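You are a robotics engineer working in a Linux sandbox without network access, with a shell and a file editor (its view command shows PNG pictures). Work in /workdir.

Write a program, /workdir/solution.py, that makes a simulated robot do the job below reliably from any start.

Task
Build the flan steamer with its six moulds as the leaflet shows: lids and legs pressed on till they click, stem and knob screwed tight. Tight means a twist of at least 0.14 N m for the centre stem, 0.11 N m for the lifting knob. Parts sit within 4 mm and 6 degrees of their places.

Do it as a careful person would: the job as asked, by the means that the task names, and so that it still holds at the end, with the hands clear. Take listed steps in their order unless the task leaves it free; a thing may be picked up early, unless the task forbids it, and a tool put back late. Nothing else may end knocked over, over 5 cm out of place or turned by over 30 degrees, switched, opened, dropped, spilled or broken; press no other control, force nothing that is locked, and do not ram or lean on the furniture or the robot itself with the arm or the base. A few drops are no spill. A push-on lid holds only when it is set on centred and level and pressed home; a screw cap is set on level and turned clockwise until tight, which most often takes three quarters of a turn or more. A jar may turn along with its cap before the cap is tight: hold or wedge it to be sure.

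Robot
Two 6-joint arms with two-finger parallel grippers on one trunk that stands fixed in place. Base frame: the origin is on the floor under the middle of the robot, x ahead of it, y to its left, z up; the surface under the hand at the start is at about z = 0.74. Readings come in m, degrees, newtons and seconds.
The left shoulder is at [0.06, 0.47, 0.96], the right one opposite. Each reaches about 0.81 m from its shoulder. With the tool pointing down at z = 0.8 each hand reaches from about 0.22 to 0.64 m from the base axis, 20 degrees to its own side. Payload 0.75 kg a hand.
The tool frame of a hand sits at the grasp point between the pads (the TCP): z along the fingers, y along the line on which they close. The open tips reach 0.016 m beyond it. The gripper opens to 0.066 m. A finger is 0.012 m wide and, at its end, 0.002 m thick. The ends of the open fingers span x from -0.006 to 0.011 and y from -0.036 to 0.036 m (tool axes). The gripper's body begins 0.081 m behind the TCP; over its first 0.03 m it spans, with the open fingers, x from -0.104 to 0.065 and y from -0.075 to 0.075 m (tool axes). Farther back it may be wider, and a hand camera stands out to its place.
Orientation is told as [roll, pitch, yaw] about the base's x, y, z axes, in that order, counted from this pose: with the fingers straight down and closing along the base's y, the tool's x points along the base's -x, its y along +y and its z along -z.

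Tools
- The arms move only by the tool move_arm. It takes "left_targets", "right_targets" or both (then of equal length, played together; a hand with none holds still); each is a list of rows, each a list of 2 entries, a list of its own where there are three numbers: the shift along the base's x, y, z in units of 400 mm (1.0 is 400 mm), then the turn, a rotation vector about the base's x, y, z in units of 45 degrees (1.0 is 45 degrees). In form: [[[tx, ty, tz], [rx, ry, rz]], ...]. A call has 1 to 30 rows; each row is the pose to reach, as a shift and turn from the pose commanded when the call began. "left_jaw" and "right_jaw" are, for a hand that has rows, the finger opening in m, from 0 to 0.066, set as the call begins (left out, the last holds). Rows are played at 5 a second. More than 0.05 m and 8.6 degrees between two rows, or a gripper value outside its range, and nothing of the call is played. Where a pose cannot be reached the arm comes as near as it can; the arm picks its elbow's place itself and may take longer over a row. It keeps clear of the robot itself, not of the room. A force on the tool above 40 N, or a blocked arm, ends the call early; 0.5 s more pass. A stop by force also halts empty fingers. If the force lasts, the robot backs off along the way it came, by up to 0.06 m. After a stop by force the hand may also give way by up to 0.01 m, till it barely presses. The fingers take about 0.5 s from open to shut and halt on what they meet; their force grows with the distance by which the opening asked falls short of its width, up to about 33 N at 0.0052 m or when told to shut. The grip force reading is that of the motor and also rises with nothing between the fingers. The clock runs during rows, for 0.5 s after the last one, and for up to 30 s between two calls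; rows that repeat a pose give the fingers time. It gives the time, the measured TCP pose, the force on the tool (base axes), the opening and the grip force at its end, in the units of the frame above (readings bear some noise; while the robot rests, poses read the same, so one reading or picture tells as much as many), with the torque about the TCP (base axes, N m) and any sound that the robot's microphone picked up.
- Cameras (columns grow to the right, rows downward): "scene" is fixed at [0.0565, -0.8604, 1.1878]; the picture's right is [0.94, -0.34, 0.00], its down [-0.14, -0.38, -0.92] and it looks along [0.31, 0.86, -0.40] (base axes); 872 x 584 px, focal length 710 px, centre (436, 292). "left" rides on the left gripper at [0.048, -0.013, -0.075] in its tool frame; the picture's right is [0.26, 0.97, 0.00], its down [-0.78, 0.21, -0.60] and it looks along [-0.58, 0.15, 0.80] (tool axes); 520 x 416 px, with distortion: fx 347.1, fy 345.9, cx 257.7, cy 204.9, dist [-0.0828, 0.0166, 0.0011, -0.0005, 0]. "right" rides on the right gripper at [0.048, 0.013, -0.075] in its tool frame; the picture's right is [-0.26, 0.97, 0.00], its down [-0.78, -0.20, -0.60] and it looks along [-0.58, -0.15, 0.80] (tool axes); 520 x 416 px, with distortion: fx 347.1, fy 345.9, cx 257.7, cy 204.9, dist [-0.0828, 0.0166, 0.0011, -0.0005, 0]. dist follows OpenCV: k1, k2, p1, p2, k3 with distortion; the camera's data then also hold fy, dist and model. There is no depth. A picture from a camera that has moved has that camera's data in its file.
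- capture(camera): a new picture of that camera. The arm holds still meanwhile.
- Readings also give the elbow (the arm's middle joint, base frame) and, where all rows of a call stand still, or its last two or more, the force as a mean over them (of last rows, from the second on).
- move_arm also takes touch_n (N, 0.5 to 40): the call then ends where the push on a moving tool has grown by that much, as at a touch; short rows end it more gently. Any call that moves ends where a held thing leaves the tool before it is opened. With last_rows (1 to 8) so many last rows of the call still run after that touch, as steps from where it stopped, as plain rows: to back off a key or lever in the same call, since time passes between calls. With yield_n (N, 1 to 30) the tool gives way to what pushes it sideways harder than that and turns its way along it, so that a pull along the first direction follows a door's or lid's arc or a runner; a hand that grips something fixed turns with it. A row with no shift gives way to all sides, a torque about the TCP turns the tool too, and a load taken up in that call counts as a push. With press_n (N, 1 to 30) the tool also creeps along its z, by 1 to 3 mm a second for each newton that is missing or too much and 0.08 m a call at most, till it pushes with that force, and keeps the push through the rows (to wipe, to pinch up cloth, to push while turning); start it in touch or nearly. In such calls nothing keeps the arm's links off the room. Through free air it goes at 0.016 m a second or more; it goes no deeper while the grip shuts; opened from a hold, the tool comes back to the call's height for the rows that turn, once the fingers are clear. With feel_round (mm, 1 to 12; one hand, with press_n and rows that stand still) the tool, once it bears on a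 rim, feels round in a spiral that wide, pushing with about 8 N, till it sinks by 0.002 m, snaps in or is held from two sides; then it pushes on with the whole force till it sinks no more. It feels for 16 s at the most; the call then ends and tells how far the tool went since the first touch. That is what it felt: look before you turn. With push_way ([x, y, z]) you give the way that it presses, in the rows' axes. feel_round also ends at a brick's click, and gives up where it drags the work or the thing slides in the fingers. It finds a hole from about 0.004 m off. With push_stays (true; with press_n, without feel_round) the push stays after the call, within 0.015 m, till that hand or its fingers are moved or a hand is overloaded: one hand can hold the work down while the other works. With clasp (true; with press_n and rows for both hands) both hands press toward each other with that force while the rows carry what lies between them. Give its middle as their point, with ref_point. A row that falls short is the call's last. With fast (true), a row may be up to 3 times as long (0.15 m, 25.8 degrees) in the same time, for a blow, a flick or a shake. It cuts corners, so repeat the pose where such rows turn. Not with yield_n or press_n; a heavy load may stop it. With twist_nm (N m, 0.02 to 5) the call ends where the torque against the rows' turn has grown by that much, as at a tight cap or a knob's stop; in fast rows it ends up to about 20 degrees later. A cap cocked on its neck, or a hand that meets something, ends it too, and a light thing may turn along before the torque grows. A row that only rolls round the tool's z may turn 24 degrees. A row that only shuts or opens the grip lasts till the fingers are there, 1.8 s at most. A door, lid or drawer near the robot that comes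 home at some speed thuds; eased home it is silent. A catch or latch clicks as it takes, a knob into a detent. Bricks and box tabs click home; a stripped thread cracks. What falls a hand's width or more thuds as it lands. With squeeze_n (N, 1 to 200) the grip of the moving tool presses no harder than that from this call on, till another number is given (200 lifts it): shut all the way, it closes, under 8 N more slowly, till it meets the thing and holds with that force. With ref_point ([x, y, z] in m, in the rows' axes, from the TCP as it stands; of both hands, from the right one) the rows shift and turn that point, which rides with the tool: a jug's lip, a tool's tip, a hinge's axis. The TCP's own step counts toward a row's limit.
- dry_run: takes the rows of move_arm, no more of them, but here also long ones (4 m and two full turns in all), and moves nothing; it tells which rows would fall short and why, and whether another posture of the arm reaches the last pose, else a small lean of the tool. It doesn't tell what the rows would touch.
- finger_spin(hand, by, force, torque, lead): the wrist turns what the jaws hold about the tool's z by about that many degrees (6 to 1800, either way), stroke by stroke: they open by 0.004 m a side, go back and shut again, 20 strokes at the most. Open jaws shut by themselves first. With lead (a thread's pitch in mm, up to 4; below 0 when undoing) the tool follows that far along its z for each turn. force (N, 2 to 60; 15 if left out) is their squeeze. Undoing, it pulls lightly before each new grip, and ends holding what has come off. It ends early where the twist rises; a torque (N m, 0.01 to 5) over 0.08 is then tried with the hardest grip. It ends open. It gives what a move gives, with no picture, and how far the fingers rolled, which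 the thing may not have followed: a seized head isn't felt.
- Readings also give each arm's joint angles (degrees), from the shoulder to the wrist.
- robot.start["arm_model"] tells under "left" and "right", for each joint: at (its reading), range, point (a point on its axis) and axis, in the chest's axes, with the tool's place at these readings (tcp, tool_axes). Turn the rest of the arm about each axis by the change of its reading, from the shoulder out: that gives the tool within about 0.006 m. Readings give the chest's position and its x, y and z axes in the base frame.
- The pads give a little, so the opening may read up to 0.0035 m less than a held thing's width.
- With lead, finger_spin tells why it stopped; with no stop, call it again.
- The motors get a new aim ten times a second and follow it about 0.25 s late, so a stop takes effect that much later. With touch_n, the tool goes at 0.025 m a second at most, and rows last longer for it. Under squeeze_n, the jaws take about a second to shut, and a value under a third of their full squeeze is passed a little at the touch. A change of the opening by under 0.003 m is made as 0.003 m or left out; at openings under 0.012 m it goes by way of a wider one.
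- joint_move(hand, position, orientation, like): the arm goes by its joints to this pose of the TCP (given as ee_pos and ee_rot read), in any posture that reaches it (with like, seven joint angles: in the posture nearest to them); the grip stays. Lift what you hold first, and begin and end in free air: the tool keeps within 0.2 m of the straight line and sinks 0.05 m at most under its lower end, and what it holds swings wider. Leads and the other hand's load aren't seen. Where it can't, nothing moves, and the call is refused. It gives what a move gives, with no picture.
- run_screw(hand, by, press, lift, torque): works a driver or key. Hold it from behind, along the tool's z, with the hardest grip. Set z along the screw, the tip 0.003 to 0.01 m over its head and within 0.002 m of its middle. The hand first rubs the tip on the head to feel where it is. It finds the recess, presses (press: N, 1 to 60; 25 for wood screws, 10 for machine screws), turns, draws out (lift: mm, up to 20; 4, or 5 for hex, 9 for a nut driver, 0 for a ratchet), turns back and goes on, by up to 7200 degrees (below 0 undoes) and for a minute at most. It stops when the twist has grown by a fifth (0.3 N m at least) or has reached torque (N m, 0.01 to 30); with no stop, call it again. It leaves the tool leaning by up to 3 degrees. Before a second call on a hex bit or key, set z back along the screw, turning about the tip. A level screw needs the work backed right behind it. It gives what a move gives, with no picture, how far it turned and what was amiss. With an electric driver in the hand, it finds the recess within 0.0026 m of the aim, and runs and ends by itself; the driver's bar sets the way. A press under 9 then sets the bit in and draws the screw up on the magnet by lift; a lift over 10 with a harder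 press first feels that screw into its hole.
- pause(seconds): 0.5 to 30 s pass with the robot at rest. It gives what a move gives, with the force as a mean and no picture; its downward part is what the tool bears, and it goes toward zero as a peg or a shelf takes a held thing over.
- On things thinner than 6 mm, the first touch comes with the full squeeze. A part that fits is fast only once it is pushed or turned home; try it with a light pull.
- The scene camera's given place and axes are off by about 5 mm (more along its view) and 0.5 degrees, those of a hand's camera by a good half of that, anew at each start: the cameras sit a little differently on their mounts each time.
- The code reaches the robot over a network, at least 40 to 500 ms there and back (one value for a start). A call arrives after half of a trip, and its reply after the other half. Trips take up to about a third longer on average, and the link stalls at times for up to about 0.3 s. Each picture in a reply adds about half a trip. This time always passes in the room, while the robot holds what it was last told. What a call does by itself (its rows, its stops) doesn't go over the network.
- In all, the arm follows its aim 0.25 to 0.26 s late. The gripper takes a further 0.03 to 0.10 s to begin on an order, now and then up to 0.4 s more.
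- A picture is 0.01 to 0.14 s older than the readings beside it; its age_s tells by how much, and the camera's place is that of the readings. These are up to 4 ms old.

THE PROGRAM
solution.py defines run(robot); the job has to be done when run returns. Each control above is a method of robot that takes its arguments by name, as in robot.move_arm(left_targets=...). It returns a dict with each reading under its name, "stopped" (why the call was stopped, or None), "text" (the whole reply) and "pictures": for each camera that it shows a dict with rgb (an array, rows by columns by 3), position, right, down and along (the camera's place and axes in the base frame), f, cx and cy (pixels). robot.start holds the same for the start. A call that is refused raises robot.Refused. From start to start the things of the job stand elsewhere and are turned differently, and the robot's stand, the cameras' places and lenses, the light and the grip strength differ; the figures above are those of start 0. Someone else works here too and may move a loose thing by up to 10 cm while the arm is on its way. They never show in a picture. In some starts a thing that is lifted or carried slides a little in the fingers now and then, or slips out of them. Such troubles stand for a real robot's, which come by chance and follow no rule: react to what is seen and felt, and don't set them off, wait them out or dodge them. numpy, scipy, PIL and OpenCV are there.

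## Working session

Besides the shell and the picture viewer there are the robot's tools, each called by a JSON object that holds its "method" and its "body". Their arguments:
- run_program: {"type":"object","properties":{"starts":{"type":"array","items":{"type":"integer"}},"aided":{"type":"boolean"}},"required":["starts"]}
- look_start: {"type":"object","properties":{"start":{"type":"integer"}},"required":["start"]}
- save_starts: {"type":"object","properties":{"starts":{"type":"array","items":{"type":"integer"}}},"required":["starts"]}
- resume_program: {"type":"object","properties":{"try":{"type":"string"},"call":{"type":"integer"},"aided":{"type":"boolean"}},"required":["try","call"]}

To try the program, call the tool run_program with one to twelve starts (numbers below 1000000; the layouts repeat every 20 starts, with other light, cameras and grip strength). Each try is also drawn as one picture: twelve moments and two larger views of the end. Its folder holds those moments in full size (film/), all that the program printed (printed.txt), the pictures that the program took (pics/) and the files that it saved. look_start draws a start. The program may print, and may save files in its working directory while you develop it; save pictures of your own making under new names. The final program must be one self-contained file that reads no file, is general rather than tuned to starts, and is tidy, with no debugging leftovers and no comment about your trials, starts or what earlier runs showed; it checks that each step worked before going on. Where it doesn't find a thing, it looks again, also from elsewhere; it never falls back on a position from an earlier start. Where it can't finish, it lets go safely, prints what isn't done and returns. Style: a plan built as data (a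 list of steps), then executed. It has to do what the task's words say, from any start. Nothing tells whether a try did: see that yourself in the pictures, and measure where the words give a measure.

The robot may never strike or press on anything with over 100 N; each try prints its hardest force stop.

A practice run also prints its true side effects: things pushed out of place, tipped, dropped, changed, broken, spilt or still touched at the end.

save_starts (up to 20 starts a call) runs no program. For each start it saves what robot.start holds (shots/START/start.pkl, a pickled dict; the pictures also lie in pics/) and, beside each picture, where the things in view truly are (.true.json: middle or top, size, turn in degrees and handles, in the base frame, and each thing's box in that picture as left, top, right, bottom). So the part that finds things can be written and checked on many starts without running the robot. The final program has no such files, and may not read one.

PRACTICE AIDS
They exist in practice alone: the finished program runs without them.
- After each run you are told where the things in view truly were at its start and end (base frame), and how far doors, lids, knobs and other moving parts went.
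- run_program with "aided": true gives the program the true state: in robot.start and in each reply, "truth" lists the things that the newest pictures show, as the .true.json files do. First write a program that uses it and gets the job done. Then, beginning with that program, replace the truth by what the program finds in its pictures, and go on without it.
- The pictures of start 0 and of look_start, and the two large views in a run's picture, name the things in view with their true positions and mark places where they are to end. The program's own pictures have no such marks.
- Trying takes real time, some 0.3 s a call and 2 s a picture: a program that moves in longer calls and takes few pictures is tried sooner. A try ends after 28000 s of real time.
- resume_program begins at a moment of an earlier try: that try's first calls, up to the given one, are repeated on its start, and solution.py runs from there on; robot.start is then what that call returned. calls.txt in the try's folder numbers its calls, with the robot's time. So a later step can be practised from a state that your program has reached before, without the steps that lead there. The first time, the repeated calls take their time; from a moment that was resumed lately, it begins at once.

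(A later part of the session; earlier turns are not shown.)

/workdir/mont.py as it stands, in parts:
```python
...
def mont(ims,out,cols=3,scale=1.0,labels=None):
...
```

{"method": "run_program", "body": {"starts": [134,135,136,137,138,139,140,141,142,143,144,145]}}

```text
start 134: the program ran to its end; ended at 1248 s after 664 calls; force stops 0; side effects: none; picture: runs/059_start134/film.png
truly, at the start (base frame, m): steamer base middle [0.481, -0.033, 0.753], turned -71.0 degrees; pudding mould middle [0.64, 0.376, 0.761], turned 129.0 degrees; pudding mould middle [0.711, 0.244, 0.761], turned -165.0 degrees; pudding mould middle [0.517, 0.163, 0.765], turned -87.0 degrees; pudding mould middle [0.394, 0.416, 0.761], turned 112.0 degrees; pudding mould middle [0.445, 0.331, 0.765], turned 164.0 degrees; pudding mould middle [0.417, 0.158, 0.765], turned -87.0 degrees; steamer shelf middle [0.489, -0.255, 0.756], turned -90.0 degrees; mould lid middle [0.306, 0.335, 0.755], turned -87.0 degrees; mould lid middle [0.371, 0.236, 0.755], turned -91.0 degrees; mould lid middle [0.315, 0.151, 0.755], turned -87.0 degrees; mould lid middle [0.325, -0.223, 0.755], turned 95.0 degrees; mould lid middle [0.323, -0.305, 0.755], turned -90.0 degrees; mould lid middle [0.349, -0.507, 0.751], turned -120.0 degrees; shelf leg middle [0.545, -0.373, 0.782], turned -90.0 degrees; shelf leg middle [0.51, -0.417, 0.782], turned -90.0 degrees
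truly, at the end (base frame, m): steamer base middle [0.299, -0.031, 0.753], turned -90.0 degrees; pudding mould middle [0.247, -0.031, 0.845], turned 111.0 degrees; pudding mould middle [0.325, 0.014, 0.845], turned 129.0 degrees; pudding mould middle [0.326, -0.076, 0.845], turned -120.0 degrees; pudding mould middle [0.326, -0.076, 0.774], turned 58.0 degrees; pudding mould middle [0.248, -0.031, 0.774], turned 127.0 degrees; pudding mould middle [0.325, 0.014, 0.774], turned -113.0 degrees; steamer shelf middle [0.299, -0.031, 0.833], turned -90.0 degrees; mould lid middle [0.325, 0.014, 0.8], turned -118.0 degrees; mould lid middle [0.325, 0.014, 0.871], turned -121.0 degrees; mould lid middle [0.247, -0.031, 0.871], turned -148.0 degrees; mould lid middle [0.326, -0.076, 0.871], turned 125.0 degrees; mould lid middle [0.248, -0.031, 0.8], turned -61.0 degrees; mould lid middle [0.326, -0.076, 0.8], turned -59.0 degrees; shelf leg middle [0.266, -0.09, 0.792], turned -30.0 degrees; shelf leg middle [0.368, -0.03, 0.792], turned -44.0 degrees
The steamer is built.

start 135: the program ran to its end; ended at 1085 s after 607 calls; force stops 0; side effects: none; picture: runs/059_start135/film.png
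truly, at the start (base frame, m): steamer base middle [0.506, -0.032, 0.753], turned -119.0 degrees; pudding mould middle [0.553, 0.334, 0.765], turned -138.0 degrees; pudding mould middle [0.554, 0.243, 0.765], turned -105.0 degrees; pudding mould middle [0.525, 0.155, 0.765], turned -90.0 degrees; pudding mould middle [0.531, 0.427, 0.761], turned 7.0 degrees; pudding mould middle [0.435, 0.417, 0.761], turned 31.0 degrees; pudding mould middle [0.425, 0.155, 0.765], turned -90.0 degrees; steamer shelf middle [0.489, -0.255, 0.756], turned -90.0 degrees; mould lid middle [0.311, 0.329, 0.755], turned 29.0 degrees; mould lid middle [0.451, 0.255, 0.755], turned 25.0 degrees; mould lid middle [0.323, 0.153, 0.755], turned -90.0 degrees; mould lid middle [0.356, -0.219, 0.755], turned 79.0 degrees; mould lid middle [0.309, -0.328, 0.755], turned -13.0 degrees; mould lid middle [0.323, -0.483, 0.751], turned 7.0 degrees; shelf leg middle [0.545, -0.373, 0.782], turned -90.0 degrees; shelf leg middle [0.51, -0.417, 0.782], turned -90.0 degrees
truly, at the end (base frame, m): steamer base middle [0.307, -0.025, 0.753], turned -91.0 degrees; pudding mould middle [0.332, -0.07, 0.845], turned 167.0 degrees; pudding mould middle [0.256, -0.023, 0.845], turned -114.0 degrees; pudding mould middle [0.334, 0.02, 0.845], turned -157.0 degrees; pudding mould middle [0.256, -0.024, 0.774], turned -77.0 degrees; pudding mould middle [0.333, -0.07, 0.774], turned -25.0 degrees; pudding mould middle [0.334, 0.019, 0.774], turned -114.0 degrees; steamer shelf middle [0.307, -0.024, 0.833], turned -91.0 degrees; mould lid middle [0.334, 0.019, 0.8], turned -1.0 degrees; mould lid middle [0.256, -0.023, 0.871], turned -21.0 degrees; mould lid middle [0.334, 0.02, 0.871], turned -120.0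 degrees; mould lid middle [0.332, -0.07, 0.871], turned 93.0 degrees; mould lid middle [0.256, -0.024, 0.8], turned 16.0 degrees; mould lid middle [0.333, -0.07, 0.8], turned 157.0 degrees; shelf leg middle [0.273, -0.083, 0.792], turned -46.0 degrees; shelf leg middle [0.376, -0.026, 0.792], turned -46.0 degrees
The steamer is built.

start 136: the program ran to its end; ended at 1450 s after 691 calls; force stops 0; side effects: none; picture: runs/059_start136/film.png
truly, at the start (base frame, m): steamer base middle [0.553, -0.051, 0.753], turned -85.0 degrees; pudding mould middle [0.663, 0.284, 0.761], turned 102.0 degrees; pudding mould middle [0.575, 0.195, 0.765], turned -90.0 degrees; pudding mould middle [0.575, 0.105, 0.765], turned -90.0 degrees; pudding mould middle [0.322, 0.372, 0.761], turned -113.0 degrees; pudding mould middle [0.495, 0.235, 0.765], turned -26.0 degrees; pudding mould middle [0.457, 0.08, 0.765], turned 71.0 degrees; steamer shelf middle [0.54, -0.305, 0.756], turned -90.0 degrees; mould lid middle [0.373, 0.287, 0.755], turned -90.0 degrees; mould lid middle [0.373, 0.195, 0.755], turned -90.0 degrees; mould lid middle [0.373, 0.103, 0.755], turned -90.0 degrees; mould lid middle [0.373, -0.263, 0.755], turned -90.0 degrees; mould lid middle [0.373, -0.355, 0.755], turned -90.0 degrees; mould lid middle [0.373, -0.447, 0.755], turned -90.0 degrees; shelf leg middle [0.595, -0.423, 0.782], turned -90.0 degrees; shelf leg middle [0.56, -0.467, 0.782], turned -90.0 degrees
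truly, at the end (base frame, m): steamer base middle [0.356, -0.044, 0.753], turned -91.0 degrees; pudding mould middle [0.383, 0.0, 0.845], turned 34.0 degrees; pudding mould middle [0.381, -0.09, 0.845], turned -127.0 degrees; pudding mould middle [0.304, -0.043, 0.845], turned -111.0 degrees; pudding mould middle [0.382, -0.09, 0.774], turned 172.0 degrees; pudding mould middle [0.384, 0.0, 0.774], turned -59.0 degrees; pudding mould middle [0.305, -0.043, 0.774], turned 49.0 degrees; steamer shelf middle [0.356, -0.044, 0.833], turned -91.0 degrees; mould lid middle [0.384, 0.0, 0.8], turned -122.0 degrees; mould lid middle [0.383, 0.0, 0.871], turned -61.0 degrees; mould lid middle [0.304, -0.043, 0.871], turned -151.0 degrees; mould lid middle [0.381, -0.09, 0.871], turned -76.0 degrees; mould lid middle [0.305, -0.043, 0.8], turned -46.0 degrees; mould lid middle [0.382, -0.09, 0.8], turned -120.0 degrees; shelf leg middle [0.322, -0.102, 0.792], turned -26.0 degrees; shelf leg middle [0.324, 0.015, 0.792], turned 15.0 degrees
The steamer is built.

start 137: the program ran to its end; ended at 1338 s after 680 calls; force stops 0; side effects: none; picture: runs/059_start137/film.png
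truly, at the start (base frame, m): steamer base middle [0.508, 0.052, 0.753], turned -101.0 degrees; pudding mould middle [0.699, 0.422, 0.761], turned -97.0 degrees; pudding mould middle [0.697, 0.339, 0.761], turned 0.0 degrees; pudding mould middle [0.588, 0.256, 0.765], turned 15.0 degrees; pudding mould middle [0.325, 0.524, 0.761], turned -105.0 degrees; pudding mould middle [0.456, 0.343, 0.765], turned -89.0 degrees; pudding mould middle [0.457, 0.253, 0.765], turned -89.0 degrees; steamer shelf middle [0.54, -0.155, 0.756], turned -90.0 degrees; mould lid middle [0.341, 0.387, 0.755], turned -98.0 degrees; mould lid middle [0.487, 0.433, 0.755], turned 120.0 degrees; mould lid middle [0.355, 0.25, 0.755], turned -89.0 degrees; mould lid middle [0.389, -0.118, 0.755], turned 75.0 degrees; mould lid middle [0.389, -0.208, 0.755], turned -178.0 degrees; mould lid middle [0.373, -0.297, 0.755], turned -90.0 degrees; shelf leg middle [0.595, -0.273, 0.782], turned -90.0 degrees; shelf leg middle [0.56, -0.317, 0.782], turned -90.0 degrees
truly, at the end (base frame, m): steamer base middle [0.348, 0.019, 0.753], turned -89.0 degrees; pudding mould middle [0.373, 0.064, 0.845], turned -160.0 degrees; pudding mould middle [0.296, 0.018, 0.845], turned -39.0 degrees; pudding mould middle [0.374, -0.026, 0.845], turned -17.0 degrees; pudding mould middle [0.375, -0.026, 0.774], turned -171.0 degrees; pudding mould middle [0.374, 0.064, 0.774], turned -137.0 degrees; pudding mould middle [0.296, 0.018, 0.774], turned -132.0 degrees; steamer shelf middle [0.347, 0.019, 0.833], turned -89.0 degrees; mould lid middle [0.374, 0.064, 0.8], turned -142.0 degrees; mould lid middle [0.373, 0.064, 0.871], turned 76.0 degrees; mould lid middle [0.296, 0.018, 0.8], turned -103.0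 degrees; mould lid middle [0.296, 0.018, 0.871], turned -89.0 degrees; mould lid middle [0.374, -0.026, 0.871], turned -162.0 degrees; mould lid middle [0.375, -0.026, 0.8], turned -119.0 degrees; shelf leg middle [0.315, -0.041, 0.792], turned -58.0 degrees; shelf leg middle [0.313, 0.077, 0.792], turned 107.0 degrees
put_on leg: a leg is not where it was
The steamer is built.

start 138: the program ran to its end; ended at 1148 s after 657 calls; force stops 0; side effects: none; picture: runs/059_start138/film.png
truly, at the start (base frame, m): steamer base middle [0.575, 0.071, 0.753], turned -106.0 degrees; pudding mould middle [0.598, 0.444, 0.765], turned 109.0 degrees; pudding mould middle [0.792, 0.36, 0.761], turned -170.0 degrees; pudding mould middle [0.611, 0.25, 0.765], turned -92.0 degrees; pudding mould middle [0.497, 0.46, 0.765], turned 15.0 degrees; pudding mould middle [0.514, 0.342, 0.765], turned -92.0 degrees; pudding mould middle [0.524, 0.238, 0.765], turned 82.0 degrees; steamer shelf middle [0.589, -0.155, 0.756], turned -90.0 degrees; mould lid middle [0.415, 0.437, 0.755], turned -92.0 degrees; mould lid middle [0.412, 0.345, 0.755], turned -92.0 degrees; mould lid middle [0.409, 0.253, 0.755], turned -92.0 degrees; mould lid middle [0.423, -0.113, 0.755], turned -90.0 degrees; mould lid middle [0.423, -0.205, 0.755], turned -90.0 degrees; mould lid middle [0.405, -0.287, 0.755], turned -173.0 degrees; shelf leg middle [0.645, -0.273, 0.782], turned -90.0 degrees; shelf leg middle [0.61, -0.317, 0.782], turned -90.0 degrees
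truly, at the end (base frame, m): steamer base middle [0.407, 0.038, 0.753], turned -92.0 degrees; pudding mould middle [0.433, -0.007, 0.845], turned 53.0 degrees; pudding mould middle [0.356, 0.041, 0.845], turned -116.0 degrees; pudding mould middle [0.435, 0.083, 0.845], turned -174.0 degrees; pudding mould middle [0.432, -0.008, 0.774], turned -35.0 degrees; pudding mould middle [0.436, 0.083, 0.774], turned -133.0 degrees; pudding mould middle [0.356, 0.041, 0.774], turned 40.0 degrees; steamer shelf middle [0.407, 0.039, 0.833], turned -92.0 degrees; mould lid middle [0.436, 0.083, 0.8], turned -138.0 degrees; mould lid middle [0.356, 0.041, 0.8], turned -122.0 degrees; mould lid middle [0.435, 0.083, 0.871], turned -93.0 degrees; mould lid middle [0.356, 0.041, 0.871], turned -106.0 degrees; mould lid middle [0.433, -0.007, 0.871], turned -76.0 degrees; mould lid middle [0.432, -0.008, 0.8], turned -159.0 degrees; shelf leg middle [0.371, -0.019, 0.792], turned -47.0 degrees; shelf leg middle [0.376, 0.099, 0.792], turned -138.0 degrees
The steamer is built.

start 139: the program ran to its end; ended at 1155 s after 601 calls; force stops 0; side effects: none; picture: runs/059_start139/film.png
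truly, at the start (base frame, m): steamer base middle [0.457, -0.075, 0.753], turned -112.0 degrees; pudding mould middle [0.505, 0.312, 0.765], turned -56.0 degrees; pudding mould middle [0.541, 0.225, 0.765], turned 7.0 degrees; pudding mould middle [0.521, 0.077, 0.765], turned -52.0 degrees; pudding mould middle [0.272, 0.377, 0.761], turned -177.0 degrees; pudding mould middle [0.464, 0.193, 0.765], turned -177.0 degrees; pudding mould middle [0.404, 0.083, 0.765], turned -34.0 degrees; steamer shelf middle [0.489, -0.305, 0.756], turned -90.0 degrees; mould lid middle [0.3, 0.285, 0.755], turned 2.0 degrees; mould lid middle [0.323, 0.195, 0.755], turned -90.0 degrees; mould lid middle [0.323, 0.103, 0.755], turned -90.0 degrees; mould lid middle [0.323, -0.263, 0.755], turned -90.0 degrees; mould lid middle [0.323, -0.355, 0.755], turned -90.0 degrees; mould lid middle [0.468, -0.534, 0.751], turned -7.0 degrees; shelf leg middle [0.545, -0.423, 0.782], turned -90.0 degrees; shelf leg middle [0.51, -0.467, 0.782], turned -90.0 degrees
truly, at the end (base frame, m): steamer base middle [0.31, -0.042, 0.753], turned -90.0 degrees; pudding mould middle [0.259, -0.042, 0.774], turned -127.0 degrees; pudding mould middle [0.258, -0.042, 0.845], turned -1.0 degrees; pudding mould middle [0.335, 0.004, 0.845], turned -108.0 degrees; pudding mould middle [0.337, -0.086, 0.774], turned 124.0 degrees; pudding mould middle [0.336, 0.004, 0.774], turned 145.0 degrees; pudding mould middle [0.336, -0.086, 0.845], turned -43.0 degrees; steamer shelf middle [0.31, -0.041, 0.833], turned -90.0 degrees; mould lid middle [0.336, 0.004, 0.8], turned -28.0 degrees; mould lid middle [0.335, 0.004, 0.871], turned -105.0 degrees; mould lid middle [0.258, -0.042, 0.871], turned 91.0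 degrees; mould lid middle [0.259, -0.042, 0.8], turned -60.0 degrees; mould lid middle [0.337, -0.086, 0.8], turned -59.0 degrees; mould lid middle [0.336, -0.086, 0.871], turned 53.0 degrees; shelf leg middle [0.277, -0.101, 0.792], turned -30.0 degrees; shelf leg middle [0.379, -0.041, 0.792], turned -30.0 degrees
The steamer is built.

start 140: the program ran to its end; ended at 1263 s after 718 calls; force stops 0; side effects: none; picture: runs/059_start140/film.png
truly, at the start (base frame, m): steamer base middle [0.423, -0.04, 0.753], turned -102.0 degrees; pudding mould middle [0.644, 0.351, 0.761], turned 42.0 degrees; pudding mould middle [0.475, 0.245, 0.765], turned -90.0 degrees; pudding mould middle [0.475, 0.155, 0.765], turned -90.0 degrees; pudding mould middle [0.342, 0.427, 0.761], turned 44.0 degrees; pudding mould middle [0.375, 0.245, 0.765], turned -90.0 degrees; pudding mould middle [0.375, 0.155, 0.765], turned -90.0 degrees; steamer shelf middle [0.453, -0.261, 0.756], turned -90.0 degrees; mould lid middle [0.298, 0.337, 0.755], turned -13.0 degrees; mould lid middle [0.273, 0.245, 0.755], turned -90.0 degrees; mould lid middle [0.286, -0.22, 0.755], turned -90.0 degrees; mould lid middle [0.287, -0.312, 0.755], turned -90.0 degrees; mould lid middle [0.287, -0.404, 0.755], turned -90.0 degrees; shelf leg middle [0.509, -0.379, 0.782], turned -90.0 degrees; shelf leg middle [0.475, -0.423, 0.782], turned -90.0 degrees; shelf leg middle [0.439, -0.379, 0.782], turned -90.0 degrees
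truly, at the end (base frame, m): steamer base middle [0.303, -0.022, 0.753], turned -89.0 degrees; pudding mould middle [0.329, 0.024, 0.845], turned -41.0 degrees; pudding mould middle [0.33, -0.066, 0.845], turned -126.0 degrees; pudding mould middle [0.252, -0.023, 0.845], turned -99.0 degrees; pudding mould middle [0.331, -0.066, 0.774], turned -24.0 degrees; pudding mould middle [0.252, -0.022, 0.774], turned -101.0 degrees; pudding mould middle [0.329, 0.024, 0.774], turned -114.0 degrees; steamer shelf middle [0.303, -0.022, 0.833], turned -89.0 degrees; mould lid middle [0.329, 0.024, 0.8], turned -43.0 degrees; mould lid middle [0.329, 0.024, 0.871], turned -75.0 degrees; mould lid middle [0.252, -0.023, 0.871], turned -164.0 degrees; mould lid middle [0.33, -0.066, 0.871], turned -104.0 degrees; mould lid middle [0.252, -0.022, 0.8], turned -59.0 degrees; mould lid middle [0.331, -0.066, 0.8], turned -163.0 degrees; shelf leg middle [0.27, -0.081, 0.792], turned -44.0 degrees; shelf leg middle [0.372, -0.021, 0.792], turned -43.0 degrees
put_on lid: a lid is not where it was
put_on lid: a knob is not where it was
put_on lid: a knob is not where it was
The steamer is built.

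start 141: the program ran to its end; ended at 1393 s after 679 calls; force stops 0; side effects: none; picture: runs/059_start141/film.png
truly, at the start (base frame, m): steamer base middle [0.501, -0.012, 0.753], turned -94.0 degrees; pudding mould middle [0.517, 0.332, 0.765], turned -90.0 degrees; pudding mould middle [0.626, 0.303, 0.761], turned 164.0 degrees; pudding mould middle [0.515, 0.131, 0.765], turned -176.0 degrees; pudding mould middle [0.327, 0.426, 0.761], turned 178.0 degrees; pudding mould middle [0.418, 0.242, 0.765], turned -90.0 degrees; pudding mould middle [0.425, 0.128, 0.765], turned 167.0 degrees; steamer shelf middle [0.49, -0.255, 0.756], turned -90.0 degrees; mould lid middle [0.315, 0.333, 0.755], turned -90.0 degrees; mould lid middle [0.316, 0.241, 0.755], turned -90.0 degrees; mould lid middle [0.317, 0.149, 0.755], turned -90.0 degrees; mould lid middle [0.339, -0.213, 0.755], turned 119.0 degrees; mould lid middle [0.323, -0.305, 0.755], turned -90.0 degrees; mould lid middle [0.323, -0.397, 0.755], turned -90.0 degrees; shelf leg middle [0.545, -0.373, 0.782], turned -90.0 degrees; shelf leg middle [0.51, -0.417, 0.782], turned -90.0 degrees
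truly, at the end (base frame, m): steamer base middle [0.301, -0.024, 0.753], turned -96.0 degrees; pudding mould middle [0.25, -0.019, 0.774], turned -132.0 degrees; pudding mould middle [0.25, -0.019, 0.845], turned 105.0 degrees; pudding mould middle [0.332, 0.018, 0.845], turned 120.0 degrees; pudding mould middle [0.323, -0.071, 0.774], turned 120.0 degrees; pudding mould middle [0.332, 0.018, 0.774], turned -116.0 degrees; pudding mould middle [0.322, -0.072, 0.845], turned 140.0 degrees; steamer shelf middle [0.301, -0.024, 0.833], turned -96.0 degrees; mould lid middle [0.332, 0.018, 0.8], turned -110.0 degrees; mould lid middle [0.332, 0.018, 0.871], turned -110.0 degrees; mould lid middle [0.25, -0.019, 0.871], turned -140.0 degrees; mould lid middle [0.322, -0.072, 0.871], turned 128.0 degrees; mould lid middle [0.25, -0.019, 0.8], turned -52.0 degrees; mould lid middle [0.323, -0.071, 0.8], turned -96.0 degrees; shelf leg middle [0.262, -0.08, 0.792], turned -51.0 degrees; shelf leg middle [0.369, -0.031, 0.792], turned -34.0 degrees
put_on mould: a mould is not where it was
The steamer is built.

start 142: the program ran to its end; ended at 1377 s after 634 calls; force stops 0; side effects: none; picture: runs/059_start142/film.png
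truly, at the start (base frame, m): steamer base middle [0.539, -0.091, 0.753], turned -109.0 degrees; pudding mould middle [0.551, 0.288, 0.765], turned -10.0 degrees; pudding mould middle [0.721, 0.143, 0.761], turned -73.0 degrees; pudding mould middle [0.575, 0.105, 0.765], turned -90.0 degrees; pudding mould middle [0.488, 0.375, 0.761], turned -39.0 degrees; pudding mould middle [0.363, 0.367, 0.761], turned -173.0 degrees; pudding mould middle [0.492, 0.098, 0.765], turned 28.0 degrees; steamer shelf middle [0.539, -0.305, 0.756], turned -90.0 degrees; mould lid middle [0.36, 0.202, 0.755], turned -131.0 degrees; mould lid middle [0.529, 0.196, 0.755], turned 31.0 degrees; mould lid middle [0.373, 0.103, 0.755], turned -90.0 degrees; mould lid middle [0.373, -0.263, 0.755], turned -90.0 degrees; mould lid middle [0.365, -0.346, 0.755], turned -73.0 degrees; mould lid middle [0.379, -0.534, 0.751], turned 88.0 degrees; shelf leg middle [0.595, -0.423, 0.782], turned -90.0 degrees; shelf leg middle [0.56, -0.467, 0.782], turned -90.0 degrees
truly, at the end (base frame, m): steamer base middle [0.357, -0.044, 0.753], turned -88.0 degrees; pudding mould middle [0.306, -0.045, 0.774], turned -62.0 degrees; pudding mould middle [0.382, 0.002, 0.845], turned -180.0 degrees; pudding mould middle [0.305, -0.045, 0.845], turned -111.0 degrees; pudding mould middle [0.382, 0.002, 0.774], turned -77.0 degrees; pudding mould middle [0.385, -0.088, 0.774], turned 121.0 degrees; pudding mould middle [0.385, -0.088, 0.845], turned 5.0 degrees; steamer shelf middle [0.357, -0.044, 0.833], turned -88.0 degrees; mould lid middle [0.382, 0.002, 0.8], turned -130.0 degrees; mould lid middle [0.305, -0.045, 0.871], turned 2.0 degrees; mould lid middle [0.382, 0.002, 0.871], turned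 -149.0 degrees; mould lid middle [0.385, -0.088, 0.871], turned -58.0 degrees; mould lid middle [0.306, -0.045, 0.8], turned -27.0 degrees; mould lid middle [0.385, -0.088, 0.8], turned -165.0 degrees; shelf leg middle [0.326, -0.104, 0.792], turned -44.0 degrees; shelf leg middle [0.322, 0.014, 0.792], turned -28.0 degrees
put_on knob: a knob is not where it was
The steamer is built.

start 143: the program ran to its end; ended at 1123 s after 625 calls; force stops 0; side effects: none; picture: runs/059_start143/film.png
truly, at the start (base frame, m): steamer base middle [0.498, -0.126, 0.753], turned -118.0 degrees; pudding mould middle [0.554, 0.223, 0.765], turned -114.0 degrees; pudding mould middle [0.669, 0.143, 0.761], turned 153.0 degrees; pudding mould middle [0.575, 0.055, 0.765], turned -90.0 degrees; pudding mould middle [0.475, 0.235, 0.765], turned -90.0 degrees; pudding mould middle [0.503, 0.126, 0.765], turned 173.0 degrees; pudding mould middle [0.475, 0.055, 0.765], turned -90.0 degrees; steamer shelf middle [0.553, -0.342, 0.756], turned 89.0 degrees; mould lid middle [0.414, 0.15, 0.755], turned 102.0 degrees; mould lid middle [0.457, 0.327, 0.751], turned 122.0 degrees; mould lid middle [0.373, 0.053, 0.755], turned -90.0 degrees; mould lid middle [0.373, -0.313, 0.755], turned -90.0 degrees; mould lid middle [0.373, -0.405, 0.755], turned -90.0 degrees; mould lid middle [0.35, -0.499, 0.755], turned -27.0 degrees; shelf leg middle [0.595, -0.473, 0.782], turned -90.0 degrees; shelf leg middle [0.56, -0.517, 0.782], turned -90.0 degrees
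truly, at the end (base frame, m): steamer base middle [0.365, -0.088, 0.753], turned -90.0 degrees; pudding mould middle [0.314, -0.088, 0.774], turned -156.0 degrees; pudding mould middle [0.391, -0.042, 0.845], turned 99.0 degrees; pudding mould middle [0.313, -0.087, 0.845], turned -95.0 degrees; pudding mould middle [0.392, -0.133, 0.774], turned 154.0 degrees; pudding mould middle [0.392, -0.043, 0.774], turned 165.0 degrees; pudding mould middle [0.391, -0.133, 0.845], turned -110.0 degrees; steamer shelf middle [0.365, -0.087, 0.833], turned 150.0 degrees; mould lid middle [0.391, -0.042, 0.871], turned 87.0 degrees; mould lid middle [0.392, -0.043, 0.8], turned 122.0 degrees; mould lid middle [0.313, -0.087, 0.871], turned -74.0 degrees; mould lid middle [0.391, -0.133, 0.871], turned -89.0 degrees; mould lid middle [0.314, -0.088, 0.8], turned -60.0 degrees; mould lid middle [0.392, -0.133, 0.8], turned -42.0 degrees; shelf leg middle [0.331, -0.146, 0.792], turned -45.0 degrees; shelf leg middle [0.331, -0.029, 0.792], turned -27.0 degrees
The steamer is built.

start 144: the program ran to its end; ended at 1174 s after 606 calls; force stops 0; side effects: none; picture: runs/059_start144/film.png
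truly, at the start (base frame, m): steamer base middle [0.492, 0.008, 0.753], turned -90.0 degrees; pudding mould middle [0.753, 0.375, 0.761], turned -146.0 degrees; pudding mould middle [0.575, 0.295, 0.765], turned -90.0 degrees; pudding mould middle [0.592, 0.198, 0.765], turned -180.0 degrees; pudding mould middle [0.499, 0.376, 0.765], turned 93.0 degrees; pudding mould middle [0.364, 0.377, 0.765], turned 178.0 degrees; pudding mould middle [0.472, 0.186, 0.765], turned 110.0 degrees; steamer shelf middle [0.539, -0.205, 0.756], turned -90.0 degrees; mould lid middle [0.342, 0.473, 0.751], turned -62.0 degrees; mould lid middle [0.429, 0.291, 0.755], turned 75.0 degrees; mould lid middle [0.373, 0.203, 0.755], turned -90.0 degrees; mould lid middle [0.373, -0.163, 0.755], turned -90.0 degrees; mould lid middle [0.373, -0.255, 0.755], turned -90.0 degrees; mould lid middle [0.405, -0.356, 0.755], turned -142.0 degrees; shelf leg middle [0.595, -0.323, 0.782], turned -90.0 degrees; shelf leg middle [0.56, -0.367, 0.782], turned -90.0 degrees
truly, at the end (base frame, m): steamer base middle [0.358, -0.018, 0.753], turned -91.0 degrees; pudding mould middle [0.306, -0.017, 0.845], turned -180.0 degrees; pudding mould middle [0.384, -0.063, 0.845], turned -149.0 degrees; pudding mould middle [0.385, 0.027, 0.845], turned 111.0 degrees; pudding mould middle [0.385, 0.027, 0.774], turned 35.0 degrees; pudding mould middle [0.384, -0.063, 0.774], turned 122.0 degrees; pudding mould middle [0.307, -0.017, 0.774], turned 69.0 degrees; steamer shelf middle [0.358, -0.018, 0.833], turned -91.0 degrees; mould lid middle [0.385, 0.027, 0.8], turned -123.0 degrees; mould lid middle [0.385, 0.027, 0.871], turned 59.0 degrees; mould lid middle [0.306, -0.017, 0.871], turned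 -106.0 degrees; mould lid middle [0.384, -0.063, 0.871], turned 59.0 degrees; mould lid middle [0.307, -0.017, 0.8], turned -61.0 degrees; mould lid middle [0.384, -0.063, 0.8], turned 98.0 degrees; shelf leg middle [0.325, 0.041, 0.792], turned 27.0 degrees; shelf leg middle [0.427, -0.019, 0.792], turned 29.0 degrees
The steamer is built.

start 145: the program ran to its end; ended at 1118 s after 658 calls; force stops 0; side effects: none; picture: runs/059_start145/film.png
truly, at the start (base frame, m): steamer base middle [0.505, -0.066, 0.753], turned -94.0 degrees; pudding mould middle [0.525, 0.335, 0.765], turned -90.0 degrees; pudding mould middle [0.523, 0.174, 0.765], turned 75.0 degrees; pudding mould middle [0.611, 0.265, 0.761], turned -81.0 degrees; pudding mould middle [0.425, 0.335, 0.765], turned -90.0 degrees; pudding mould middle [0.425, 0.245, 0.765], turned -90.0 degrees; pudding mould middle [0.399, 0.13, 0.765], turned -100.0 degrees; steamer shelf middle [0.489, -0.255, 0.756], turned -90.0 degrees; mould lid middle [0.274, 0.424, 0.751], turned -94.0 degrees; mould lid middle [0.334, 0.297, 0.755], turned 55.0 degrees; mould lid middle [0.323, 0.153, 0.755], turned -90.0 degrees; mould lid middle [0.323, -0.213, 0.755], turned -90.0 degrees; mould lid middle [0.323, -0.305, 0.755], turned -90.0 degrees; mould lid middle [0.358, -0.411, 0.755], turned 177.0 degrees; shelf leg middle [0.545, -0.373, 0.782], turned -90.0 degrees; shelf leg middle [0.51, -0.417, 0.782], turned -90.0 degrees
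truly, at the end (base frame, m): steamer base middle [0.305, -0.021, 0.753], turned -92.0 degrees; pudding mould middle [0.329, -0.067, 0.845], turned -146.0 degrees; pudding mould middle [0.254, -0.018, 0.845], turned 70.0 degrees; pudding mould middle [0.333, 0.023, 0.845], turned -167.0 degrees; pudding mould middle [0.33, -0.067, 0.774], turned -143.0 degrees; pudding mould middle [0.254, -0.02, 0.774], turned -116.0 degrees; pudding mould middle [0.333, 0.023, 0.774], turned -122.0 degrees; steamer shelf middle [0.305, -0.021, 0.833], turned -92.0 degrees; mould lid middle [0.333, 0.023, 0.8], turned -81.0 degrees; mould lid middle [0.333, 0.023, 0.871], turned 23.0 degrees; mould lid middle [0.254, -0.018, 0.871], turned -152.0 degrees; mould lid middle [0.329, -0.067, 0.871], turned -77.0 degrees; mould lid middle [0.254, -0.02, 0.8], turned -63.0 degrees; mould lid middle [0.33, -0.067, 0.8], turned 56.0 degrees; shelf leg middle [0.269, -0.079, 0.792], turned -47.0 degrees; shelf leg middle [0.373, -0.024, 0.792], turned -44.0 degrees
The steamer is built.
```

```bash
cd /workdir; ls runs/059_start134 runs/059_start134/film; cat mont.py; for s in 134 135 136 137 138 139 140 141 142 143 144 145; do echo $s $(tail -n 3 runs/059_start$s/calls.txt | head -1 | cut -c1-100); done
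```

```text
runs/059_start134:
calls.txt
film
film.png
pics
printed.txt
solution.py

runs/059_start134/film:
00_0s.png
01_39s.png
02_101s.png
03_155s.png
04_216s.png
05_310s.png
06_394s.png
07_545s.png
08_758s.png
09_938s.png
10_1106s.png
11_1248s.png
import sys,cv2,numpy as np,os
def mont(ims,out,cols=3,scale=1.0,labels=None):
    L=[]
    for i,im in enumerate(ims):
        lab=labels[i] if labels else None
        if isinstance(im,str):
            lab=lab or os.path.basename(im); im=cv2.imread(im)
        im=cv2.resize(im,None,fx=scale,fy=scale,interpolation=cv2.INTER_CUBIC if scale>1 else cv2.INTER_AREA)
        if lab: cv2.putText(im,lab,(4,im.shape[0]-6),cv2.FONT_HERSHEY_SIMPLEX,0.5,(0,255,255),1)
        L.append(im)
    h=max(i.shape[0] for i in L);w=max(i.shape[1] for i in L)
    cols=min(cols,len(L));rows=(len(L)+cols-1)//cols
    M=np.zeros((rows*h,cols*w,3),np.uint8)
    for i,im in enumerate(L): M[i//cols*h:i//cols*h+im.shape[0],i%cols*w:i%cols*w+im.shape[1]]=im
    cv2.imwrite(out,M)
if __name__=='__main__':
    mont(sys.argv[4:],sys.argv[1],int(sys.argv[2]),float(sys.argv[3]))
134 662 1240.0 s move_arm
135 605 1079.5 s move_arm
136 689 1437.7 s capture
137 678 1327.0 s capture
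138 655 1142.2 s move_arm
139 599 1147.4 s move_arm
140 716 1257.2 s move_arm
141 677 1385.9 s move_arm
142 632 1370.7 s move_arm
143 623 1117.6 s move_arm
144 604 1167.2 s move_arm
145 656 1112.0 s move_arm
```

```bash
cd /workdir; python - <<'E'
import glob,cv2
from mont import mont
ims=[];labs=[]
for s in range(134,146):
    f=sorted(glob.glob(f'runs/059_start{s}/film/*.png'))[-1]
    im=cv2.imread(f); 
    if s==134: print(im.shape)
    ims.append(im);labs.append(str(s))
mont(ims,'tmp/end059.png',4,0.55,labs)
E
```

```text
(400, 640, 3)
```

View /workdir/tmp/end059.png

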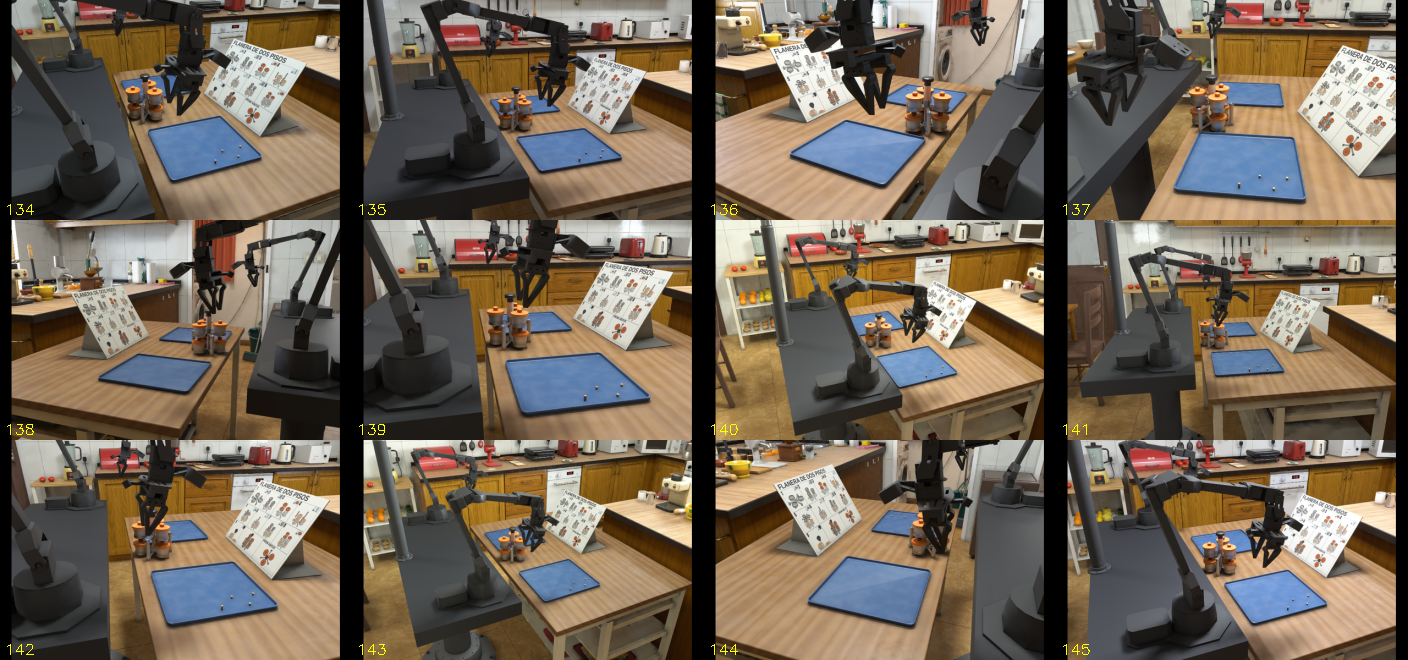

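```bash
cd /workdir; cat src/20_shapes.py src/35_finding.py
```

```text
# ---------------------------------------------------------------- shapes of the parts

def slices(profile):
    """Radii and heights of discs, at most 15 mm apart, that together bound a turned body."""
    found = {}
    for a, b in zip(profile, profile[1:]):
        for r, z in np.linspace(a[:2], b[:2], 2 + int(abs(b[1] - a[1]) / 15)):
            found[round(z)] = max(r, found.get(round(z), 0))
    return [(r, z) for z, r in found.items() if r > 0]


class Shape:
    """A part made of turned bodies and flat bars, given in mm with the origin under its middle.

    A body is (x, y, profile). The profile runs from the bottom up the outside and down the inside
    as (radius, height, weight); the weight says how well that corner shows as an edge.
    A bar is (bearing, from radius, to radius, half width, bottom, top). An octagon is (radius, height).
    """

    def __init__(self, bodies, bars=(), octagons=()):
        self.octagons = MM * np.array(octagons)
        self.circles = np.array([(x * MM, y * MM, r * MM, z * MM, w)
                                 for x, y, profile in bodies for r, z, w in profile if w])
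        self.bands = MM * np.array([(x, y, a[0], a[1], b[0], b[1] + 0.01 * (a[1] == b[1]))
                                    for x, y, profile in bodies for a, b in zip(profile, profile[1:])])
        self.discs = MM * np.array([(x, y, z, r) for x, y, profile in bodies for r, z in slices(profile)])
        self.bars = [(rot_z(bar[0]), *(MM * np.array(bar[1:]))) for bar in bars]
        self.radius = (norm(self.bands[:, :2]) + self.bands[:, [2, 4]].max(1)).max()
        self.height = self.bands[:, [3, 5]].max()

    def edges(self, eye, step):
        """Points, tangents and weights of the edges seen from eye, hidden ones included."""
        found = []

        def add_line(a, b, weight):
            n = max(2, int(norm(b - a) / step))
            along = (np.arange(n)[:, None] + 0.5) / n
            found.append((a + along * (b - a), np.tile((b - a) / norm(b - a), (n, 1)), np.full(n, weight)))

        for x, y, r, z, weight in self.circles:
            n = max(10, int(2 * np.pi * r / step))
            a = np.arange(n) * 2 * np.pi / n
            found.append((np.c_[x + r * np.cos(a), y + r * np.sin(a), np.full(n, z)],
                          np.c_[-np.sin(a), np.cos(a), np.zeros(n)], np.full(n, weight)))
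        for x, y, r0, z0, r1, z1 in self.bands:
            if z1 - z0 < 4 * MM:
                continue
            cosine = (r0 + (r1 - r0) * (eye[2] - z0) / (z1 - z0)) / norm(eye[:2] - (x, y))
            for sign in (-1, 1) if abs(cosine) < 0.97 else ():
                out = rot_z(bearing(eye[:2] - (x, y)) + sign * np.arccos(cosine))[:, 0]
                add_line((x, y, z0) + out * r0, (x, y, z1) + out * r1, 1.0)
        for turn, start, end, half, _, top in self.bars:
            for y in (-half, half):
                add_line(turn @ (start, y, top), turn @ (end, y, top), 1.0)
        for (r, z), k in itertools.product(self.octagons, range(8)):
            add_line(rot_z((k - 0.5) * 45 * DEG) @ (r, 0, z), rot_z((k + 0.5) * 45 * DEG) @ (r, 0, z), 1.0)
        return [np.concatenate(column) for column in zip(*found)]

    def hides(self, points, eye, skip=0.8 * MM):
        """Which of the points this part hides from eye."""
        ray = eye - points
        ray /= norm(ray)[:, None]
        ray[np.abs(ray[:, 2]) < 1e-6, 2] = 1e-6
        x, y, r0, z0, r1, z1 = self.bands.T[:, :, None]
        t0, t1 = (z0 - points[:, 2]) / ray[:, 2], (z1 - points[:, 2]) / ray[:, 2]
        near, far = np.maximum(np.minimum(t0, t1), skip), np.maximum(t0, t1)
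        slope = (r1 - r0) / (z1 - z0)
        dx, dy, r, dr = points[:, 0] - x, points[:, 1] - y, r0 + slope * (points[:, 2] - z0), slope * ray[:, 2]
        a = ray[:, 0] ** 2 + ray[:, 1] ** 2 - dr ** 2 + 1e-12
        b = dx * ray[:, 0] + dy * ray[:, 1] - r * dr
        gaps = np.array([np.hypot(dx + t * ray[:, 0], dy + t * ray[:, 1]) - (r + t * dr)
                         for t in (near, far, np.clip(-b / a, near, far))])
        hidden = ((far > near) & (gaps.min(0) < -0.02 * MM) & (gaps.max(0) > -0.02 * MM)).any(0)
        for turn, _, end, half, bottom, top in self.bars:
            for z in (bottom, top):
                t = (z - points[:, 2]) / ray[:, 2]
                hit = (points + t[:, None] * ray) @ turn
                hidden |= (t > skip) & (hit[:, 0] > 0) & (hit[:, 0] < end) & (np.abs(hit[:, 1]) < half)
        return hidden


SPOKES = [k * 120 * DEG for k in range(3)]
PEGS = [rot_z(a) @ (68, 0, 0) for a in SPOKES]
SEATS = [rot_z(a) @ (-52, 0, 0) for a in SPOKES]


def spider(z, hub, spoke_end):
    """The base or the shelf: three seats and three spokes whose underside lies at z."""
    seat = [(0, z, 0), (26, z, 0.4), (26.1, z + 10, 1), (24, z + 10, 0), (23, z + 9, 0.4),
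            (23, z + 3.6, 0.7), (0, z + 3.6, 0)]
    bodies = [(0, 0, hub)] + [(*p[:2], spoke_end) for p in PEGS] + [(*p[:2], seat) for p in SEATS]
    bars = [(a, 13, 60, 5, z, z + 3) for a in SPOKES] + [(a + np.pi, 13, 26, 5, z, z + 3) for a in SPOKES]
    return Shape(bodies, bars)


SHAPES = {
    "base": spider(10, [(0, 10, 0), (12, 10, 0), (12, 13, 0), (2.9, 13, 0.6), (2.9, 26, 0), (2, 27, 0.3), (0, 27, 0)],
                   [(0, 0, 0), (7.8, 0, 0), (7.8, 10, 0), (9, 10, 0), (9.1, 13, 1), (2.9, 13, 0.6), (2.9, 21, 0.3),
                    (2, 22, 0), (0, 22, 0)]),
    "shelf": spider(0, [(6.5, 0, 0), (11, 0, 0), (11, 3, 0.3), (11, 24, 1), (8, 24, 0), (6.5, 22.6, 0.7), (6.5, 0, 0)],
                    [(3.5, 0, 0), (9, 0, 0.5), (9, 6, 1), (5, 6, 0.4), (3.5, 4.3, 0.6), (3.5, 0, 0)]),
    "mould": Shape([(0, 0, [(0, 0, 0), (20, 0, 0), (21.7, 3, 0.4), (27, 35, 0), (27.1, 42, 1), (24.2, 42, 1),
                            (19.2, 4.5, 0.4), (0, 4.5, 0)])]),
    "lid": Shape([(0, 0, [(0, 0, 0), (30.5, 0, 0.8), (30.5, 8, 1), (8.5, 10, 0.5), (9, 20.5, 0.6), (7.5, 22, 0),
                          (0, 22, 0)])]),
    "leg": Shape([(0, 0, [(0, 0, 0), (7, 0, 1), (7, 68, 1), (2.9, 68, 0.4), (2.9, 76, 0.3), (2, 77, 0), (0, 77, 0)])]),
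    "stem": Shape([(0, 0, [(0, 0, 0), (6, 0, 1), (6, 92, 0), (11.8, 92, 1), (11.8, 144, 1), (2.8, 144, 0.4),
                           (2.8, 154, 0.3), (0, 154, 0)])]),
    "knob": Shape([(0, 0, [(0, 0, 0), (10.5, 0, 0.5), (10.5, 14.5, 0), (18.4, 14.5, 0), (18.4, 18, 0), (18.4, 21, 0),
                           (18.4, 24, 0), (0, 28, 0)])], octagons=[(20, 14.5), (20, 24)]),
}
RODS = ("stem", "leg")  # these may lean or lie after a fall

# Corners of the near and the far finger as the right camera sees them, in mm from the pad's plane:
# the first four are its outline round the tip, the rest its mount.
FINGERS = MM * np.array([
    [(15.7, 14.3, -16.1), (9.2, 0.1, 16.6), (-1.5, 0.2, 17.2), (-20.6, 5.3, -41.4),
     (24, 8, -39), (26, 30, -40), (16, 36, -53), (-10, 30, -60), (-22, 4, -60)],
    [(15.3, -13.3, -15.3), (8.8, 0.4, 16.5), (-1.7, 0.1, 17.1), (-17.8, -3.3, -35.2),
     (20, -1, -35), (22, -32, -33), (17, -40, -42), (-10, -30, -70), (-22, -2, -70)]])
PAD_MIDDLE = 3 * MM
PADS = frame((PAD_MIDDLE, 0, 8 * MM))
TIP = 17 * MM




# ---------------------------------------------------------------- finding parts on the table

GRID = 2 * MM
CELL = 20
MAP = np.stack(np.meshgrid(0.16 + GRID * np.arange(19 * CELL), -0.72 + GRID * np.arange(36 * CELL), [TRAY_Z - MM],
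                           indexing="ij"), -1)[:, :, 0]
SEAT = Shape([(0, 0, [(0, 7, 0), (26, 7, 0.4), (26.1, 17, 1), (24, 17, 0), (23, 16, 0.4), (23, 10.6, 0.7),
                      (0, 10.6, 0)])])


def evidence(view, shape, area, rest=np.eye(4)):
    """For each place of the map within area: how much of the shape's outline there lies on edges,
    and how much of it is in view. rest is how the shape lies on that place."""
    camera = view.camera.pose()
    eye = camera[:3, 3]
    result = np.zeros((2, *MAP.shape[:2]), np.float32)
    for i, j in itertools.product(range(0, MAP.shape[0], CELL), range(0, MAP.shape[1], CELL)):
        cell = np.s_[i:i + CELL, j:j + CELL]
        middle = MAP[cell].mean((0, 1))
        scale = view.focal[0] / norm(middle - eye)
        if not area[cell].any() or scale < 550 or (middle - eye) @ camera[:3, 2] < 0.6 * norm(middle - eye):
            continue
        pose = shifted(rest, middle)
        local_eye = apply(inverse(pose), eye)
        points, tangents, weights = shape.edges(local_eye, max(4 / scale, 3 * MM))
        seen = ~shape.hides(points, local_eye)
        points = apply(pose, points[seen])
        uv, normals = view.project_edges(points, tangents[seen] @ pose[:3, :3].T, camera)
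        weights = balanced(weights[seen], normals)
        slopes = (view.project(points + MM * np.eye(3)[:2, None], camera) - uv) / MM
        uv = (uv + np.tensordot((MAP[cell] - middle)[..., :2], slopes, 1)).astype(np.float32)
        blur = np.clip(round(1.5 * scale * GRID) / 2, 1.5, 3.0)
        result[(0, *cell)] = view.agreement(uv, normals, blur) @ weights
        result[(1, *cell)] = sample(view.clear, uv) @ weights
    return result


def score_map(views, shape, area, rest=np.eye(4)):
    """How well the views together show the shape at each place: about 0.6 where it is, 0.2 elsewhere."""
    matched = seen = 0
    for view in views:
        maps = evidence(view.recalled(), shape, area, rest)
        matched, seen = matched + cv2.dilate(maps[0], np.ones((3, 3), np.uint8)), seen + maps[1]
    return area * matched / (seen + 0.3)


def shine(views, shape, pose):
    """The share of a lying rod's length at which the views show something paler than on both sides of it."""
    axis = apply(pose, np.outer(np.linspace(0.05, 0.85, 20) * shape.height, UP))
    aside = np.cross(pose[:3, 2], UP) * (shape.radius + 8 * MM)
    paler = []
    for view in views:
        uv = view.recalled().project(np.array([axis, axis + aside, axis - aside]))
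        middle, *sides = sample(cv2.dilate(view.rgb.min(2), np.ones((5, 5), np.uint8)), uv)
        paler += list((middle > 1.15 * np.maximum(*sides))[sample(view.clear, uv).min(0) > 0.99])
    return sum(paler) / (len(paler) + 5)


def spider_map(seats):
    """From the score of single seats, the best score of three round each place, and their turn."""
    seats = cv2.dilate(seats, np.ones((3, 3), np.uint8))
    best, turns = np.zeros((2, *seats.shape))
    for turn in np.arange(-60, 60, 3) * DEG:
        offsets = [np.round((rot_z(turn) @ seat)[:2] * MM / GRID).astype(int) for seat in SEATS]
        scores = sum(np.roll(seats, -offset, (0, 1)) for offset in offsets) / 3
        best, turns = np.maximum(scores, best), np.where(scores > best, turn, turns)
    return best, turns


def peaks(scores, count, apart):
    """The map's best places, as (score, index), no two of them nearer than apart."""
    scores, found = cv2.GaussianBlur(scores.astype(np.float32), (0, 0), 0.8), []
    for _ in range(count):
        index = np.unravel_index(scores.argmax(), scores.shape)
        found.append((scores[index], index))
        scores[norm(MAP - MAP[index]) < apart] = 0
    return found


def table_picture(views):
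    """The table's colours from above, one pixel for each place of the map."""
    layers = []
    for view in views:
        camera = view.recalled().camera.pose()
        uv, rays = view.project(MAP), MAP - camera[:3, 3]
        seen = (sample(view.clear, uv) > 0.99) & (rays @ camera[:3, 2] > 0.6 * norm(rays))
        layers.append(np.where(seen[..., None], sample(cv2.blur(view.rgb, (3, 3)), uv), np.int16(256)))
    layers = np.sort(layers, 0)
    middle = (layers < 256).sum(0, keepdims=True) // 2
    return np.take_along_axis(layers, middle, 0)[0] % 256.0


def patches(mask, least_area):
    """Outlines of the mask's large patches, as (column, row) points, largest first."""
    mask = cv2.morphologyEx(mask.astype(np.uint8), cv2.MORPH_OPEN, np.ones((5, 5), np.uint8))
    contours, _ = cv2.findContours(mask, cv2.RETR_EXTERNAL, cv2.CHAIN_APPROX_NONE)
    found = sorted(contours, key=cv2.contourArea, reverse=True)
    return [points[:, 0] for points in found if cv2.contourArea(points) * GRID ** 2 > least_area]


def rectangle(points):
    """The corners of the rectangle whose sides run along most of a ragged outline."""
    middle, found = (points.min(0) + points.max(0)) / 2, []
    for turn in np.arange(-45, 45) * DEG:
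        axes = rot_z(turn)[:2, :2]
        offsets = np.round((points - middle) @ axes).astype(int).T
        votes = [np.convolve(np.bincount(u[u > 0.6 * u.max()]), (1, 2, 2, 2, 1))[2:] for u in (*offsets, *-offsets)]
        a, b, c, d = (side.argmax() for side in votes)
        corners = middle + np.array([(a, b), (a, -d), (-c, -d), (-c, b)]) @ axes.T
        found.append((sum(side.max() for side in votes), corners))
    return max(found, key=lambda entry: entry[0])[1].astype(np.float32)


def depth_inside(outlines):
    """For each place of the map, how far inside the outlines it is; below zero outside."""
    mask = np.zeros(MAP.shape[:2], np.uint8)
    for corners in outlines:
        cv2.fillConvexPoly(mask, corners.round().astype(np.int32), 1)
    return GRID * (cv2.distanceTransform(mask, cv2.DIST_L2, 5) - cv2.distanceTransform(1 - mask, cv2.DIST_L2, 5))


def on_map(layer, points):
    return sample(layer, ((points - MAP[0, 0]) / GRID)[..., 1::-1])
```

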